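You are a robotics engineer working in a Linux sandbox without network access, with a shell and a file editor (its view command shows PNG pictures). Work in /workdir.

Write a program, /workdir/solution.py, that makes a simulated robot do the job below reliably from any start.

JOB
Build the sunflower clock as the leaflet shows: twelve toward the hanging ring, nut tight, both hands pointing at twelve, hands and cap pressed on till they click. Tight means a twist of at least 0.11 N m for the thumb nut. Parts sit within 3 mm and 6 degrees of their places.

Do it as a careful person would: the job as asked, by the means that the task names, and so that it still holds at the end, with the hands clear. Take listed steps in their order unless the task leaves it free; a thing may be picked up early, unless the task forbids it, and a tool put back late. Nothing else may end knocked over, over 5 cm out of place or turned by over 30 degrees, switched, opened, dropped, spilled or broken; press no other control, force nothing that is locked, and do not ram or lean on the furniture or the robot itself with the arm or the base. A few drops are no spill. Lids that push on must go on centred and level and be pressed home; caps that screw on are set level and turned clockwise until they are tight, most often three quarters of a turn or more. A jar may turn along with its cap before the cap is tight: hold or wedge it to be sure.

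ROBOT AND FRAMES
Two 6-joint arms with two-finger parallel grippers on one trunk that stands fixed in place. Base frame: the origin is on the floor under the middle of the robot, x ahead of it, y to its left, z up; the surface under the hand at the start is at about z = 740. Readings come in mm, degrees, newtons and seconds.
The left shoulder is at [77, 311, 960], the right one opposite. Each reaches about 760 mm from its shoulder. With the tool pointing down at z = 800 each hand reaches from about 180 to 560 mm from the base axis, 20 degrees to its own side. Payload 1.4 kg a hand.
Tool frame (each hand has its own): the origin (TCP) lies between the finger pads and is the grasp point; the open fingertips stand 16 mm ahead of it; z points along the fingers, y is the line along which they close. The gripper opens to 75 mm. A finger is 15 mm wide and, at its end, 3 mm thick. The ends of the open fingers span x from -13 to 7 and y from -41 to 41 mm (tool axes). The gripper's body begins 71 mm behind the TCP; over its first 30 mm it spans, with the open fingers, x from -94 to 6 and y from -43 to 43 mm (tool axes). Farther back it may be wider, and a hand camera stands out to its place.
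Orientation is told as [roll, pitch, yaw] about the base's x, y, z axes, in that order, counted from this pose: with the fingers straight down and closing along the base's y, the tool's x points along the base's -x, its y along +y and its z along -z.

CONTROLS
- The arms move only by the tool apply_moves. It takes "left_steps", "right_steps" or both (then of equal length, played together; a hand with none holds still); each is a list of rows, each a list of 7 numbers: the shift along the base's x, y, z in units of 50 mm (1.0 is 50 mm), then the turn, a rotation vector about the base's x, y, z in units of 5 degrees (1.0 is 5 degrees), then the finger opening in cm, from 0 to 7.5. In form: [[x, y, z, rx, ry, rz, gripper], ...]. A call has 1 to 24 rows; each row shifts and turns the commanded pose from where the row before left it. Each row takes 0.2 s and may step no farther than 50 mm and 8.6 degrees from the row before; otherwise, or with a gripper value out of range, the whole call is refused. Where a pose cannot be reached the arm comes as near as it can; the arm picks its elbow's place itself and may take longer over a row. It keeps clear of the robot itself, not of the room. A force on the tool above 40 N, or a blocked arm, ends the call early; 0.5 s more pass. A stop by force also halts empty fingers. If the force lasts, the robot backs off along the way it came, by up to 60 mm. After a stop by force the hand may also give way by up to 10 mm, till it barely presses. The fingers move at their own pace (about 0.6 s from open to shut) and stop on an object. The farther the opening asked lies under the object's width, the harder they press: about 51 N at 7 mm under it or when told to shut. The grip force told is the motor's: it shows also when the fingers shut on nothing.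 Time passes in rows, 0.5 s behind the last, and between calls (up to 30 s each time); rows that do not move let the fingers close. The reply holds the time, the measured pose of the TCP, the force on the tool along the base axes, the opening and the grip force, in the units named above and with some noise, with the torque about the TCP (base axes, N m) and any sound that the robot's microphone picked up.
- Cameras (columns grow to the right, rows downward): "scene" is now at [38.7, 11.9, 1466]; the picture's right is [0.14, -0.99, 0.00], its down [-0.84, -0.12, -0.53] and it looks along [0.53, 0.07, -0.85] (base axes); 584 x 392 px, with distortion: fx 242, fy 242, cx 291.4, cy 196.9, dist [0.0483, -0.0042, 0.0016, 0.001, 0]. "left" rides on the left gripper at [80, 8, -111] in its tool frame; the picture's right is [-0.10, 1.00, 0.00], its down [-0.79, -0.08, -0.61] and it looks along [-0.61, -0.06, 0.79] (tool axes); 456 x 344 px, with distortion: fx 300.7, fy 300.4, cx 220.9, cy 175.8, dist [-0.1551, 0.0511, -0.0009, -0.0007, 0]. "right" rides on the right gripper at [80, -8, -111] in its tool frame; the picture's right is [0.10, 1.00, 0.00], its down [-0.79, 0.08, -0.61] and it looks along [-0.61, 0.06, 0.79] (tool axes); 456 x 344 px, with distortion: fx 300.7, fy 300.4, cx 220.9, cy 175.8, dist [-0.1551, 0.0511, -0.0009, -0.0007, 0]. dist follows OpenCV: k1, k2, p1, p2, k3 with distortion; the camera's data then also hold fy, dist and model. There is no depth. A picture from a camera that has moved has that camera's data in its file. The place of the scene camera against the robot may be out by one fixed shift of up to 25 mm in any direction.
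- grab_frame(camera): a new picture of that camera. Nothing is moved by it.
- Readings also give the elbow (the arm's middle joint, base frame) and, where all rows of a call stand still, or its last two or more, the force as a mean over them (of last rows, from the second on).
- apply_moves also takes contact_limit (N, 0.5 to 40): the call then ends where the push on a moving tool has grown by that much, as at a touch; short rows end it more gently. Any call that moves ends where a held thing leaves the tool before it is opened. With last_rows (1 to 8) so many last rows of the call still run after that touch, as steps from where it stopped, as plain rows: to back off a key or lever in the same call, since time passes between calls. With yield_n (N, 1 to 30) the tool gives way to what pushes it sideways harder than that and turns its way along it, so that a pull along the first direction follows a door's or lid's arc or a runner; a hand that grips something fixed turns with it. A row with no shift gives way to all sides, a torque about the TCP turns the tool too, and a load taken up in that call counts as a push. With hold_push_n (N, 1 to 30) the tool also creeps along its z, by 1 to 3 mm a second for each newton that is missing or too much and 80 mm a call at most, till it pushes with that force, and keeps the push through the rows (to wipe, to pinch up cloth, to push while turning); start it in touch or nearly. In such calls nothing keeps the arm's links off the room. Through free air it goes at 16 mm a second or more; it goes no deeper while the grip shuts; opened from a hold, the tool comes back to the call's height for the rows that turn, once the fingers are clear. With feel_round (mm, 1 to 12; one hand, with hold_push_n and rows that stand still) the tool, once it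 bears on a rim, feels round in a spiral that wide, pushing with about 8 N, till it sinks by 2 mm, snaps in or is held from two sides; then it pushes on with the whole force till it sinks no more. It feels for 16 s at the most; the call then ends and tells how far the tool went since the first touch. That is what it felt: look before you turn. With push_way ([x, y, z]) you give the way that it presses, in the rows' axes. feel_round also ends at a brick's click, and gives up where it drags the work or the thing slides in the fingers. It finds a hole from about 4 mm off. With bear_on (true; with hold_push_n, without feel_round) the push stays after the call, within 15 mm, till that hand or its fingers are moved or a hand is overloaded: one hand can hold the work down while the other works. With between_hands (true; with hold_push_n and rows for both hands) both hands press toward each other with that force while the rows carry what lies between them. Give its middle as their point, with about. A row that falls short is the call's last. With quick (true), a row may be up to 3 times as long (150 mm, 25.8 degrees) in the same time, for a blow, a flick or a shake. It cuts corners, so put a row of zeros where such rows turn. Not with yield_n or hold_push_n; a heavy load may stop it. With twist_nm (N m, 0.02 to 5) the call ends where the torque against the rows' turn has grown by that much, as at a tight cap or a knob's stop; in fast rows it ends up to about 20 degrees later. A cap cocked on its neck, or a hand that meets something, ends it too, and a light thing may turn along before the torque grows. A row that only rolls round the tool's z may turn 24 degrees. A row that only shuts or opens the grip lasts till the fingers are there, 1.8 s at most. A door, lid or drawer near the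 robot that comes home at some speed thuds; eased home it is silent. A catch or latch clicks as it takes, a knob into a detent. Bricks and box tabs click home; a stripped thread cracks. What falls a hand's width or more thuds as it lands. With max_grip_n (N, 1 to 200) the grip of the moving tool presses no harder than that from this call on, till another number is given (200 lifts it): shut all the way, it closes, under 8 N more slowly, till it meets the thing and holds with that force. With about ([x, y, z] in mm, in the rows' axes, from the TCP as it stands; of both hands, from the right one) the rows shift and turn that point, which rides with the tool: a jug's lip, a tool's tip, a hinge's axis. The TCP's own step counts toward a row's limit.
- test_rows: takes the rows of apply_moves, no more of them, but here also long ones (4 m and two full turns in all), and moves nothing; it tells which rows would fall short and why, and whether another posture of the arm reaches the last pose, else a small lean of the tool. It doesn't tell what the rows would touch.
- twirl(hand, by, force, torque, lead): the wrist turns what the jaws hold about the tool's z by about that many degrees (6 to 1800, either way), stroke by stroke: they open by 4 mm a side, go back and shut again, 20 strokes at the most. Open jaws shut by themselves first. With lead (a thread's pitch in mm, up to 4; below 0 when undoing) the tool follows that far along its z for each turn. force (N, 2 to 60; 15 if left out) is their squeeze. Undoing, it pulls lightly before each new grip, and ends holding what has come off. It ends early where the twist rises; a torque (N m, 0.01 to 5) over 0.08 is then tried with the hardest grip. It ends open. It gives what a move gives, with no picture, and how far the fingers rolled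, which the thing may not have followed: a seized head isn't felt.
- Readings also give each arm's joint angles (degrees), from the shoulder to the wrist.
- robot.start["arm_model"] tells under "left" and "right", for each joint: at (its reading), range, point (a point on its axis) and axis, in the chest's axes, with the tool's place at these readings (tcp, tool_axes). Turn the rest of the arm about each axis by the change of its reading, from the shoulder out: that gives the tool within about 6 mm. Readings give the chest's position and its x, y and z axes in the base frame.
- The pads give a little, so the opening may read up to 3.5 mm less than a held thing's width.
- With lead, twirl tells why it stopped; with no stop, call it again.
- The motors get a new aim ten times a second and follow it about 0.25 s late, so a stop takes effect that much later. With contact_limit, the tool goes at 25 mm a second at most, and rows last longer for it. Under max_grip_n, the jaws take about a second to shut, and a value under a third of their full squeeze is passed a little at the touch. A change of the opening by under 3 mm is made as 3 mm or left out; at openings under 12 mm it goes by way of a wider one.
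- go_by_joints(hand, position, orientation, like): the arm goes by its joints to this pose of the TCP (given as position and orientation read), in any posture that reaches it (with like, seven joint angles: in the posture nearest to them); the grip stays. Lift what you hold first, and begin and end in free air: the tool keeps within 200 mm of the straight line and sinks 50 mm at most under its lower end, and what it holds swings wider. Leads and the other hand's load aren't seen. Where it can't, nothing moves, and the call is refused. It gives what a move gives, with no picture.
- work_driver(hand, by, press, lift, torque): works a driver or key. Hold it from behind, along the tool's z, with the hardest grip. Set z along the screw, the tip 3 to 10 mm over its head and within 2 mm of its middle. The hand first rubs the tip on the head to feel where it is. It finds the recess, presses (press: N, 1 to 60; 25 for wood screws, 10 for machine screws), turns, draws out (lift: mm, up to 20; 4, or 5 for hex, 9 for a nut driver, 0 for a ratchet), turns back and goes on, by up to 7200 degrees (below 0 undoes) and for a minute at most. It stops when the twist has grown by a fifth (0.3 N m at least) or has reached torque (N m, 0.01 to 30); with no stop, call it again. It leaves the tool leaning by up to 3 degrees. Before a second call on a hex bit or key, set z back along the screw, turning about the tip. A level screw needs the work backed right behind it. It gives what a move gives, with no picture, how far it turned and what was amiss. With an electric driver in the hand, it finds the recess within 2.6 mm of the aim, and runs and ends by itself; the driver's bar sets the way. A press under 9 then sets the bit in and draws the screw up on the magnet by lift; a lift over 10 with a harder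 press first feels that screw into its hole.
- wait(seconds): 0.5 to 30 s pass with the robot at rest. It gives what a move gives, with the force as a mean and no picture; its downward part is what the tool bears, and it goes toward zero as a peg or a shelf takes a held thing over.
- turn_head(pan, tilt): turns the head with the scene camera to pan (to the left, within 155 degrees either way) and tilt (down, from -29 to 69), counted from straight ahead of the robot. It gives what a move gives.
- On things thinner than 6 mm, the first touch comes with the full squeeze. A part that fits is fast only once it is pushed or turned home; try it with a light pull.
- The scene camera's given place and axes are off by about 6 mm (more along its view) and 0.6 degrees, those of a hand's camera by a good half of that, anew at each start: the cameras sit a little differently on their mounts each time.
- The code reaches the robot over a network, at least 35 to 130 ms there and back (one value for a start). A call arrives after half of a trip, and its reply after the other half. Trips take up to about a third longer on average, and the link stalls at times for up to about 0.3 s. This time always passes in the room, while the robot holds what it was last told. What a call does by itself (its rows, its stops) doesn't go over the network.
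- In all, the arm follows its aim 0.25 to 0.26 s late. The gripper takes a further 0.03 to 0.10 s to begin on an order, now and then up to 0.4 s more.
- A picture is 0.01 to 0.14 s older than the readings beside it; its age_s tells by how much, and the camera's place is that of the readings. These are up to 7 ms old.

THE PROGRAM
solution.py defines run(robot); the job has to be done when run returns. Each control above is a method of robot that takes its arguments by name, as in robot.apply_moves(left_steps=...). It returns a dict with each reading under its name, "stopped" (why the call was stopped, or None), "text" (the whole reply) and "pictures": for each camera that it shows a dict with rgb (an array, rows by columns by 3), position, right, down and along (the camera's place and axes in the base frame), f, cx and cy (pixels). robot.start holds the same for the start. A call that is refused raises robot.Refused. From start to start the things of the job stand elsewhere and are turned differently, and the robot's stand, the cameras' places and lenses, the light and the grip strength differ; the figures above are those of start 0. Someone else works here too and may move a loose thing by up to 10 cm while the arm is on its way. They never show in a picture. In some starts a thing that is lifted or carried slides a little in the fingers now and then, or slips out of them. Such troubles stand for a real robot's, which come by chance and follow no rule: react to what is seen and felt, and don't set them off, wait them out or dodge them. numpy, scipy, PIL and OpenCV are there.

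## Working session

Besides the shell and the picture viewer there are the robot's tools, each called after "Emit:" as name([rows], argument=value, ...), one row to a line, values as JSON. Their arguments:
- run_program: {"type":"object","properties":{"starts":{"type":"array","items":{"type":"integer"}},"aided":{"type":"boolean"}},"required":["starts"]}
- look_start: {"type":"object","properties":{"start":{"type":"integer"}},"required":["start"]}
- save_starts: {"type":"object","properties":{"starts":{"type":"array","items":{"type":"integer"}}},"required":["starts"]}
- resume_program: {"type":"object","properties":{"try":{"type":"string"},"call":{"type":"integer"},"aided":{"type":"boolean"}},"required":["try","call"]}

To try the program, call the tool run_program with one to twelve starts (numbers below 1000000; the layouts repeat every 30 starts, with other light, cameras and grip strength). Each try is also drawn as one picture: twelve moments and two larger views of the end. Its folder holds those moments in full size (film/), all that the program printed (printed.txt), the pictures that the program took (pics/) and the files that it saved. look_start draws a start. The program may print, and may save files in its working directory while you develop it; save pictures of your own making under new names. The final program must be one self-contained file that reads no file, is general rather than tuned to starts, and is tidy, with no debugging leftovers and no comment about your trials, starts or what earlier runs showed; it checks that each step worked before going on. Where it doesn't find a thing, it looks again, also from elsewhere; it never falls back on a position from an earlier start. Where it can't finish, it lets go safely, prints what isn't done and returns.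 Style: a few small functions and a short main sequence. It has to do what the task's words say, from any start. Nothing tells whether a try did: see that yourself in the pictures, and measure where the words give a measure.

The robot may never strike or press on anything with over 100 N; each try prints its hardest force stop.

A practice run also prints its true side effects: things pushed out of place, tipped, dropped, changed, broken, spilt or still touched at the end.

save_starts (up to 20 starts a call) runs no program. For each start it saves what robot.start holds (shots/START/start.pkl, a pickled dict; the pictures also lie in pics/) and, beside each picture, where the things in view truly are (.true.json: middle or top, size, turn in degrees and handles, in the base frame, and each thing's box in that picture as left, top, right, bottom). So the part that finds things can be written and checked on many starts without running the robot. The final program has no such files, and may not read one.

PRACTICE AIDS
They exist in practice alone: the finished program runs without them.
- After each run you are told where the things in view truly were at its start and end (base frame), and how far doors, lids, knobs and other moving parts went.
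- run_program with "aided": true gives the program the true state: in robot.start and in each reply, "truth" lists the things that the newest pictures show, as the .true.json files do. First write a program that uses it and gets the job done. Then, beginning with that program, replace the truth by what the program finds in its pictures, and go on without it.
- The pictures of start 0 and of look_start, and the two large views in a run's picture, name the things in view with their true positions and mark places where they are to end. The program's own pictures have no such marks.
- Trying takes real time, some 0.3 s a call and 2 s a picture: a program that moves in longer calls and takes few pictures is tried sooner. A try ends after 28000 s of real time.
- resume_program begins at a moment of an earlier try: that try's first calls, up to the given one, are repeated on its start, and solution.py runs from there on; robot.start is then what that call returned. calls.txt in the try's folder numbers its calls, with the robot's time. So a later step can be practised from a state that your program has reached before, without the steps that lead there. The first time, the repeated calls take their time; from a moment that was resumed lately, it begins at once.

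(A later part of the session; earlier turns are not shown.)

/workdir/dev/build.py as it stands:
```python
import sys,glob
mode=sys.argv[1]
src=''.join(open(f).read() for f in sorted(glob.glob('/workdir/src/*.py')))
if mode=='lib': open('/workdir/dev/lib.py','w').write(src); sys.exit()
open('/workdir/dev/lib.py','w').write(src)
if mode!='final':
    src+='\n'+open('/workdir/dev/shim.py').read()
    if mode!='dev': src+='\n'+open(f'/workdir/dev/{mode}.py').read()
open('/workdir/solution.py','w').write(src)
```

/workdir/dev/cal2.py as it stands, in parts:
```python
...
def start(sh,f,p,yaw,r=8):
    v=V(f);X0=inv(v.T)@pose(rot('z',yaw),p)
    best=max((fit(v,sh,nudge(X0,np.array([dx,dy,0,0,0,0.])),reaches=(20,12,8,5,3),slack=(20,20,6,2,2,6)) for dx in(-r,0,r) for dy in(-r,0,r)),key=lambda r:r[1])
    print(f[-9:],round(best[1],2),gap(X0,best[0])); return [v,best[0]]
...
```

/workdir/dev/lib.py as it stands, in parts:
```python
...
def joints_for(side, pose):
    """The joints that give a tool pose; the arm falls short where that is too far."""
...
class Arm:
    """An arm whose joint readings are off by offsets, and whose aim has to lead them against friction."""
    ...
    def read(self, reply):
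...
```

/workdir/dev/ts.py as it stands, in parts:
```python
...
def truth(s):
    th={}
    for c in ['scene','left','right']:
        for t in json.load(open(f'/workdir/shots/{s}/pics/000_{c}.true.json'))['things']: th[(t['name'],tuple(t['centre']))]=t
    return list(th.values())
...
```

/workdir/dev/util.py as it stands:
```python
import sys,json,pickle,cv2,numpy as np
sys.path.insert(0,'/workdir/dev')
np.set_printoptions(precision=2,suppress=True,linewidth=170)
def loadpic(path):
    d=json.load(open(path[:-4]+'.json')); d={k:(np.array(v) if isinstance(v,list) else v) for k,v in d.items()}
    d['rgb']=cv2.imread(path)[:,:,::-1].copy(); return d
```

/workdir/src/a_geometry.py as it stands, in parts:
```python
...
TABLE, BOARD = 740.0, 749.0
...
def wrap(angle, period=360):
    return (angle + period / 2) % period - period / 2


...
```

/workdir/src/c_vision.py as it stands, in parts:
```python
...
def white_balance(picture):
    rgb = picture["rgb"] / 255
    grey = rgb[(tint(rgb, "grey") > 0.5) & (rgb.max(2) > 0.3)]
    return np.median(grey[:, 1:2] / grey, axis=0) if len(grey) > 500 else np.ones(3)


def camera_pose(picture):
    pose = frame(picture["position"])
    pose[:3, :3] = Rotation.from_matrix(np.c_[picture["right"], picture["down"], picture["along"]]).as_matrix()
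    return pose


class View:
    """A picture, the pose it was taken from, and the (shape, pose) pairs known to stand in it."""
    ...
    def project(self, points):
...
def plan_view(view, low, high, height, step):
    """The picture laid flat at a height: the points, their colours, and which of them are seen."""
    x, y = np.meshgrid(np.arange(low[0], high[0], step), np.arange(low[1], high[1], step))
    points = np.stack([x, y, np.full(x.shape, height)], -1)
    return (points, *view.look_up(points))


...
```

View /workdir/runs/007_start9/film.png

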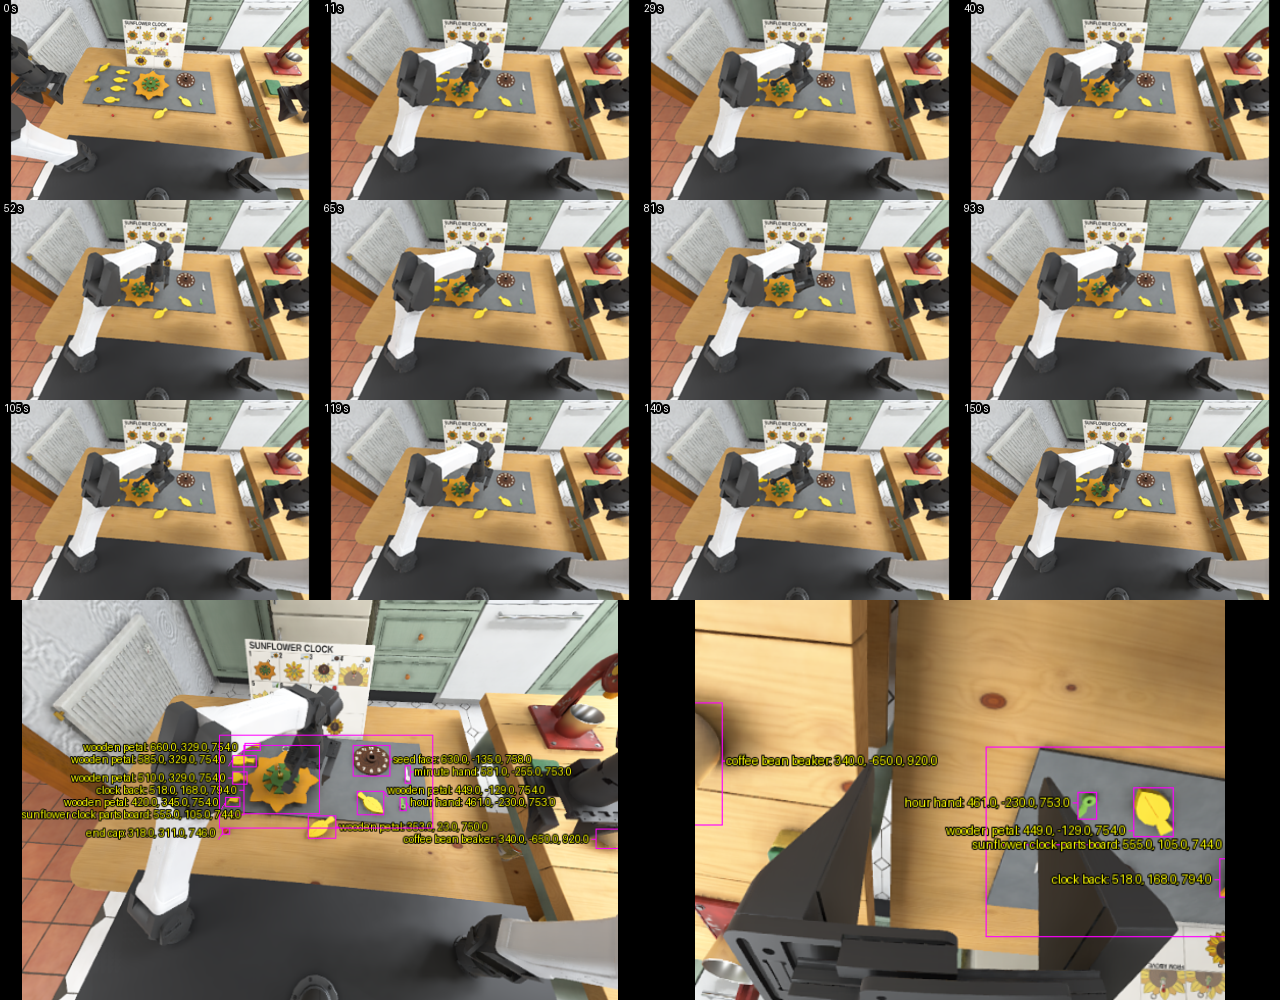

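```bash
cd /workdir && python - <<'E'
import sys;sys.path.insert(0,'/workdir/dev')
from util import *
from lib import *
L=pickle.load(open('runs/005_start9/log.pkl','rb'))
class R: start=pickle.load(open('/workdir/shots/9/start.pkl','rb'))
a=Arm(R,'left')
qb=joints_for('left',L[0][2])
for l in L[:4]: a.read(l[3]);print(l[0],l[3]['t'],a.joints-qb)
for j in range(6):
    o=[]
    for l in L:
        if l[0]==f'j{j}':
            a.read(l[3]);o.append(((joints_for('left',l[2])-qb)[j],(a.joints-qb)[j]))
    o=np.array(o);print(j+1,'cmd',o[:,0]);print('    q',o[:,1])
L=pickle.load(open('runs/006_start9/log.pkl','rb'))
for l in L[4:30]:
    if l[0] in('rnd','wait','dith'): a.read(l[3]);print(l[0],l[3]['t'],joints_for('left',l[2])-a.joints)
E
```

```text
base 3.4 [ 0.27 -1.16  0.82  0.67 -0.42 -0.63]
wait 4.9 [ 0.2  -1.1   0.65  0.66 -0.41 -0.43]
wait 6.5 [ 0.2  -1.11  0.68  0.6  -0.41 -0.43]
wait 8.1 [ 0.19 -1.08  0.59  0.65 -0.42 -0.43]
1 cmd [ 0.25  0.5   0.75  1.    1.25  1.5   1.25  1.    0.75  0.5   0.25  0.   -0.25 -0.5  -0.75 -1.   -1.25 -1.5  -1.25 -1.   -0.75 -0.5  -0.25  0.  ]
    q [ 0.27  0.42  0.47  0.5   0.72  0.94  0.93  0.86  0.76  0.62  0.59  0.42  0.15 -0.1  -0.33 -0.63 -0.83 -1.22 -1.23 -1.05 -0.95 -0.91 -0.88 -0.57]
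2 cmd [ 0.25  0.5   0.75  1.    1.25  1.5   1.25  1.    0.75  0.5   0.25  0.   -0.25 -0.5  -0.75 -1.   -1.25 -1.5  -1.25 -1.   -0.75 -0.5  -0.25  0.  ]
    q [-0.89 -0.84 -0.69 -0.03  0.05  0.06  0.06  0.09  0.05  0.07  0.04  0.05  0.04  0.03  0.04  0.   -0.01 -0.03 -0.02 -0.03 -0.03 -0.   -0.    0.01]
3 cmd [ 0.25  0.5   0.75  1.    1.25  1.5   1.25  1.    0.75  0.5   0.25 -0.   -0.25 -0.5  -0.75 -1.   -1.25 -1.5  -1.25 -1.   -0.75 -0.5  -0.25 -0.  ]
    q [-0.05 -0.05 -0.04  0.05  0.24  0.3   0.23  0.3   0.23  0.25  0.22 -0.06 -0.06 -0.08 -0.09 -0.16 -0.45 -0.71 -0.68 -0.71 -0.7  -0.71 -0.54 -0.44]
4 cmd [ 0.6  1.2  1.8  2.4  3.   3.6  3.   2.4  1.8  1.2  0.6  0.  -0.6 -1.2 -1.8 -2.4 -3.  -3.6 -3.  -2.4 -1.8 -1.2 -0.6  0. ]
    q [ 0.59  0.97  1.35  1.71  2.41  2.77  2.79  2.79  2.77  2.76  2.16  1.3   0.89  0.11 -0.33 -1.15 -1.49 -2.31 -2.54 -2.56 -2.54 -2.25 -1.37 -0.87]
5 cmd [ 0.6  1.2  1.8  2.4  3.   3.6  3.   2.4  1.8  1.2  0.6  0.  -0.6 -1.2 -1.8 -2.4 -3.  -3.6 -3.  -2.4 -1.8 -1.2 -0.6  0. ]
    q [-0.13  0.59  0.76  1.37  2.26  2.67  2.78  2.66  2.49  2.19  1.49  0.79  0.18 -0.22 -0.81 -1.51 -2.13 -2.82 -2.84 -2.73 -2.54 -2.32 -1.44 -0.61]
6 cmd [ 0.6  1.2  1.8  2.4  3.   3.6  3.   2.4  1.8  1.2  0.6 -0.  -0.6 -1.2 -1.8 -2.4 -3.  -3.6 -3.  -2.4 -1.8 -1.2 -0.6 -0. ]
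    q [-0.03  0.48  0.87  1.67  2.28  2.98  3.07  2.97  2.38  1.88  1.38  0.78  0.08 -0.42 -1.02 -1.62 -2.22 -2.72 -2.82 -2.83 -2.53 -1.82 -1.22 -0.73]
rnd 15.8 [-0.08  0.98 -0.5  -1.22 -0.75 -0.86]
wait 17.4 [-0.08  0.95 -0.43 -1.23 -0.75 -0.76]
dith 20.6 [-0.09 -0.11  0.4  -0.63 -0.55 -0.46]
rnd 22.0 [ 0.1  -2.23  1.16 -0.54  0.64  0.87]
wait 23.6 [ 0.07 -2.22  0.89 -0.56  0.63  0.77]
dith 26.7 [ 0.09 -1.71  0.31 -0.45  0.24  0.27]
rnd 28.1 [-0.02  1.04  0.96 -1.32 -0.59 -0.87]
wait 29.7 [-0.02  1.04  0.9  -1.27 -0.59 -0.77]
dith 32.9 [-0.04  0.29  0.32 -0.32 -0.5  -0.47]
rnd 34.2 [-0.37 -1.98  1.1  -1.05 -0.85 -0.64]
wait 35.8 [-0.35 -1.94  1.04 -0.94 -0.85 -0.54]
dith 39.0 [-0.2  -1.73  0.65 -0.33 -0.57 -0.44]
rnd 40.6 [ 0.34  1.29 -1.11  0.92  0.59  0.66]
wait 42.1 [ 0.32  1.29 -1.12  0.91  0.59  0.56]
dith 45.3 [ 0.14 -0.11 -0.13  0.61  0.29  0.16]
rnd 46.7 [ 0.15 -1.75  1.08 -1.17 -0.72 -0.74]
wait 48.3 [ 0.12 -1.73  1.05 -1.14 -0.63 -0.74]
dith 51.5 [ 0.16 -1.58  0.37 -0.16 -0.52 -0.34]
rnd 52.8 [-0.16  1.16 -1.16  0.99 -1.06 -0.78]
wait 54.4 [-0.16  1.15 -1.11  0.94 -1.06 -0.78]
dith 57.6 [-0.14 -0.14 -0.09  0.26 -0.55 -0.38]
rnd 59.0 [-0.2  -1.83  0.74 -0.83  0.5   0.4 ]
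wait 60.6 [-0.18 -1.79  0.67 -0.77  0.51  0.4 ]
dith 63.8 [-0.12 -1.57  0.48 -0.27  0.03 -0.01]
```

```bash
cd /workdir && cat > /tmp/p.py <<'E'
import sys;sys.path.insert(0,'/workdir/dev')
from ts import *
ims=[]
for s in (1,4,6,13,21,29):
    d=pickle.load(open(f'shots/{s}/start.pkl','rb'));p=d['pictures']['scene'];v=View(p,white_balance(p),camera_pose(p))
    P,rgb,seen=plan_view(v,(170,-520),(800,700),BOARD,2)
    ims.append((rgb.transpose(1,0,2)[::-1,::-1,::-1]*255).astype(np.uint8))
cv2.imwrite('/tmp/a.png',np.vstack([np.hstack(ims[i:i+2]) for i in (0,2,4)]))
E
python dev/build.py lib; python /tmp/p.py
```

```text
(no output)
```

View /tmp/a.png

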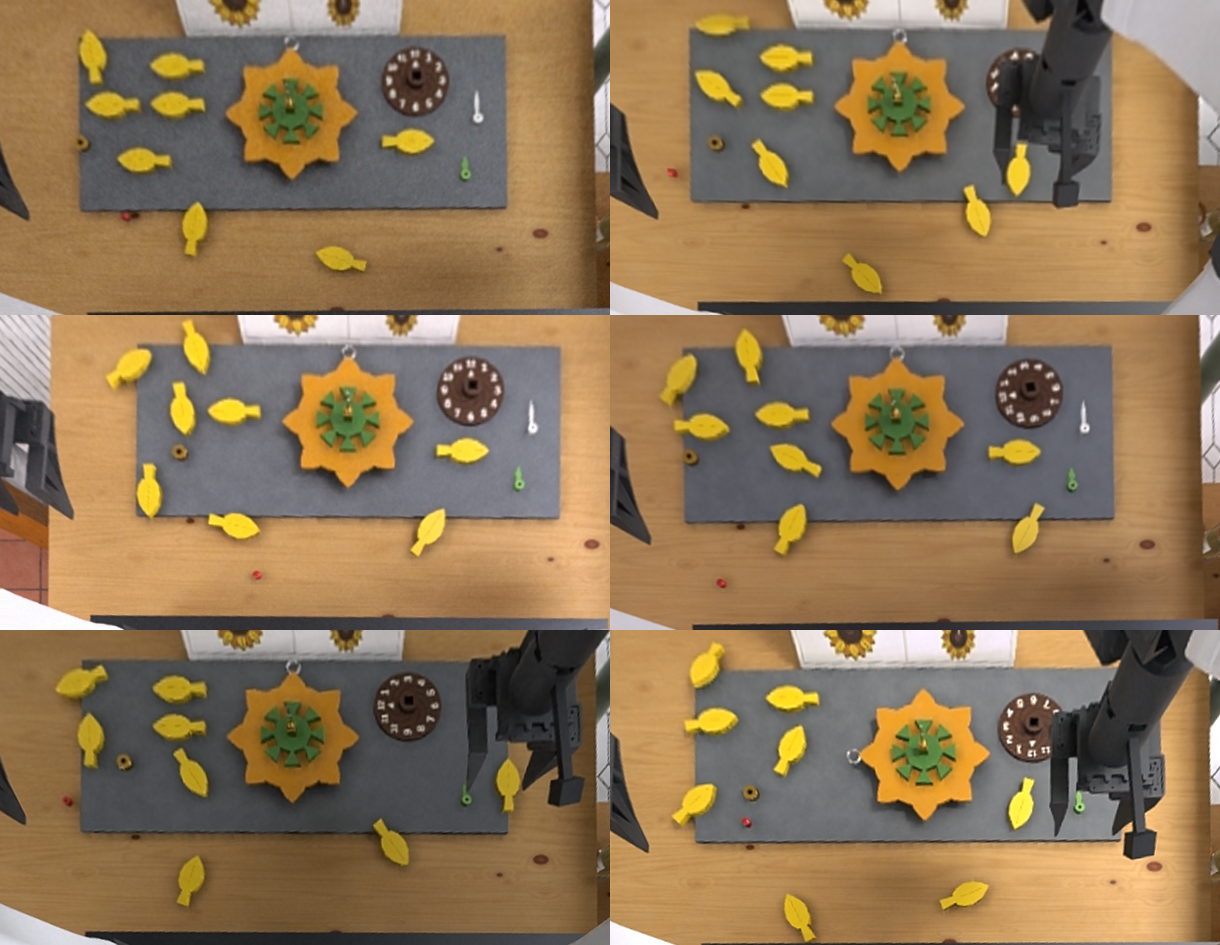

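```bash
cd /workdir && cat > /tmp/p.py <<'E'
import sys;sys.path.insert(0,'/workdir/dev')
from ts import *
from collections import defaultdict
D=defaultdict(list)
for s in range(30):
    d=pickle.load(open(f'shots/{s}/start.pkl','rb'));p=d['pictures']['scene'];v=View(p,white_balance(p),camera_pose(p))
    T=json.load(open(f'/workdir/shots/{s}/pics/000_scene.true.json'))['things']
    hsv=cv2.cvtColor(v.rgb,cv2.COLOR_RGB2HSV);hsv[...,0]=wrap(hsv[...,0]-90)+90
    for t in T:
        if 'box' not in t: continue
        l,tp,r,b=t['box'];c=hsv[max(0,tp):b+1,max(0,l):r+1].reshape(-1,3)
        if not len(c): continue
        n=t['name']
        if n=='wooden petal': m=c[np.argsort(-(c[:,1]*c[:,2]*(c[:,0]>40)))[:60]]
        elif n=='thumb nut': m=c[np.argsort(-c[:,1])[:15]]
        elif n=='end cap': m=c[np.argsort(abs(c[:,0])-30*c[:,1])[:6]]
        elif n=='hour hand': m=c[np.argsort(-c[:,1]*(c[:,0]>60))[:10]]
        elif n=='minute hand': m=c[np.argsort(-c[:,2])[:15]]
        elif n=='clock back': m=c[(c[:,1]>.5)&(c[:,0]<55)]
        else: continue
        if len(m): D[n].append(np.median(m,0))
    for n,pt in(('wood',(260,-250,740)),('wood',(300,600,740)),('wood',(330,100,740)),('board',(400,180,749))):
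        u=v.project(np.array(pt,float)).astype(int);D[n].append(np.median(hsv[u[1]-3:u[1]+3,u[0]-3:u[0]+3].reshape(-1,3),0))
for n,a in D.items(): print(n,*np.percentile(a,[2,10,50,90,98],axis=0).T)
E
python /tmp/p.py
```

```text
clock back [35.1  35.47 36.43 36.95 37.32] [0.76 0.77 0.78 0.79 0.8 ] [0.58 0.64 0.72 0.88 0.92]
wooden petal [46.52 47.54 48.64 51.1  54.16] [0.59 0.73 0.85 0.88 0.89] [0.67 0.73 0.86 1.   1.  ]
thumb nut [37.16 37.84 38.87 40.31 40.75] [0.61 0.63 0.73 0.84 0.94] [0.2  0.21 0.35 0.45 0.49]
hour hand [ 89.15  92.51  95.17  99.44 101.02] [0.4  0.41 0.46 0.64 0.69] [0.17 0.23 0.49 0.64 0.73]
end cap [0.   0.52 2.28 7.89 9.59] [0.59 0.62 0.7  0.76 0.8 ] [0.35 0.4  0.55 0.65 0.77]
wood [30.71 32.   33.3  34.2  34.55] [0.47 0.49 0.52 0.55 0.56] [0.44 0.53 0.66 0.82 0.87]
board [ 32.62  39.36 214.21 225.62 238.58] [0.02 0.03 0.04 0.07 0.15] [0.28 0.33 0.38 0.48 0.52]
minute hand [-47.63 -34.21  22.05  66.7   79.2 ] [0.   0.   0.02 0.03 0.05] [0.72 0.83 0.96 1.   1.  ]
```

```bash
cd /workdir && cat > /tmp/p.py <<'E'
import sys;sys.path.insert(0,'/workdir/dev')
from ts import *
for s in range(30):
    T=truth(s)
    g=lambda n:[t['centre'] for t in T if t['name']==n]
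    other={t['name']:t['centre'] for t in T if t['name'] not in('clock back','wooden petal','seed face','thumb nut','end cap','hour hand','minute hand')}
    P=np.array(g('wooden petal'))
    print(s,g('clock back'),len(P),P[:,1].min(),P[:,0].min(),{k[:8]:[int(x) for x in v] for k,v in other.items()})
ims=[]
for s in (0,6,11,14,16,19):
    ims.append(cv2.imread(f'shots/{s}/pics/000_scene.png'))
cv2.imwrite('/tmp/a.png',np.vstack([np.hstack(ims[i:i+3]) for i in (0,3)]))
E
python /tmp/p.py
```

```text
0 [[546.0, 107.0, 794.0]] 8 -310.0 330.0 {'sunflowe': [534, 107, 744], 'sponge': [485, -555, 896]}
1 [[567.0, 105.0, 794.0]] 8 -119.0 285.0 {'coffee b': [340, -650, 920], 'sponge': [485, -555, 896]}
2 [[559.0, 107.0, 794.0]] 8 -321.0 334.0 {'sponge': [485, -555, 896]}
3 [[567.0, 105.0, 794.0]] 8 -119.0 232.0 {}
4 [[567.0, 105.0, 794.0]] 8 -127.0 239.0 {'sunflowe': [555, 105, 744]}
5 [[567.0, 105.0, 794.0]] 8 -129.0 320.0 {'sunflowe': [555, 105, 744]}
6 [[567.0, 5.0, 794.0]] 8 -219.0 354.0 {'coffee b': [340, -750, 920], 'sponge': [485, -655, 896]}
7 [[567.0, 105.0, 794.0]] 8 -119.0 356.0 {'sunflowe': [555, 105, 744], 'sponge': [485, -555, 896]}
8 [[567.0, 105.0, 794.0]] 8 -131.0 311.0 {'sunflowe': [555, 105, 744]}
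9 [[567.0, 105.0, 794.0]] 8 -129.0 353.0 {'coffee b': [340, -650, 920], 'sponge': [485, -555, 896]}
10 [[567.0, 105.0, 794.0]] 8 -323.0 358.0 {'sponge': [485, -555, 896], 'sunflowe': [555, 105, 744]}
11 [[561.0, 50.0, 794.0]] 8 -174.0 308.0 {'coffee b': [340, -700, 920], 'sponge': [485, -605, 896]}
12 [[567.0, 105.0, 794.0]] 8 -145.0 287.0 {'sunflowe': [555, 105, 744]}
13 [[567.0, 105.0, 794.0]] 8 -141.0 361.0 {'coffee b': [340, -650, 920], 'sponge': [485, -555, 896]}
14 [[558.0, 167.0, 794.0]] 8 -57.0 304.0 {'coffee b': [340, -600, 920], 'sponge': [485, -505, 896]}
15 [[567.0, 105.0, 794.0]] 8 -316.0 340.0 {'sunflowe': [555, 105, 744], 'sponge': [485, -555, 896]}
16 [[567.0, 5.0, 794.0]] 8 -423.0 236.0 {'sunflowe': [555, 5, 744]}
17 [[567.0, 105.0, 794.0]] 8 -144.0 311.0 {'sunflowe': [555, 105, 744]}
18 [[563.0, 109.0, 794.0]] 8 -115.0 355.0 {'sunflowe': [550, 109, 744]}
19 [[555.0, 57.0, 794.0]] 8 -171.0 336.0 {'sunflowe': [542, 57, 744]}
20 [[567.0, 105.0, 794.0]] 8 -98.0 258.0 {'sunflowe': [555, 105, 744]}
21 [[567.0, 105.0, 794.0]] 8 -310.0 290.0 {'sponge': [485, -555, 896], 'sunflowe': [555, 105, 744]}
22 [[546.0, 107.0, 794.0]] 8 -315.0 252.0 {'sunflowe': [534, 107, 744]}
23 [[533.0, 101.0, 794.0]] 8 -119.0 299.0 {'sunflowe': [555, 105, 744], 'sponge': [485, -555, 896]}
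24 [[567.0, 105.0, 794.0]] 8 -314.0 374.0 {'sunflowe': [555, 105, 744]}
25 [[567.0, 105.0, 794.0]] 8 -315.0 230.0 {'sunflowe': [555, 105, 744]}
26 [[547.0, 111.0, 794.0]] 8 -122.0 304.0 {'sunflowe': [535, 111, 744]}
27 [[567.0, 105.0, 794.0]] 8 -311.0 303.0 {'sunflowe': [555, 105, 744]}
28 [[541.0, 108.0, 794.0]] 8 -115.0 324.0 {'coffee b': [340, -650, 920], 'sponge': [485, -555, 896]}
29 [[538.0, 82.0, 794.0]] 8 -118.0 236.0 {'sunflowe': [555, 105, 744], 'sponge': [485, -555, 896]}
```

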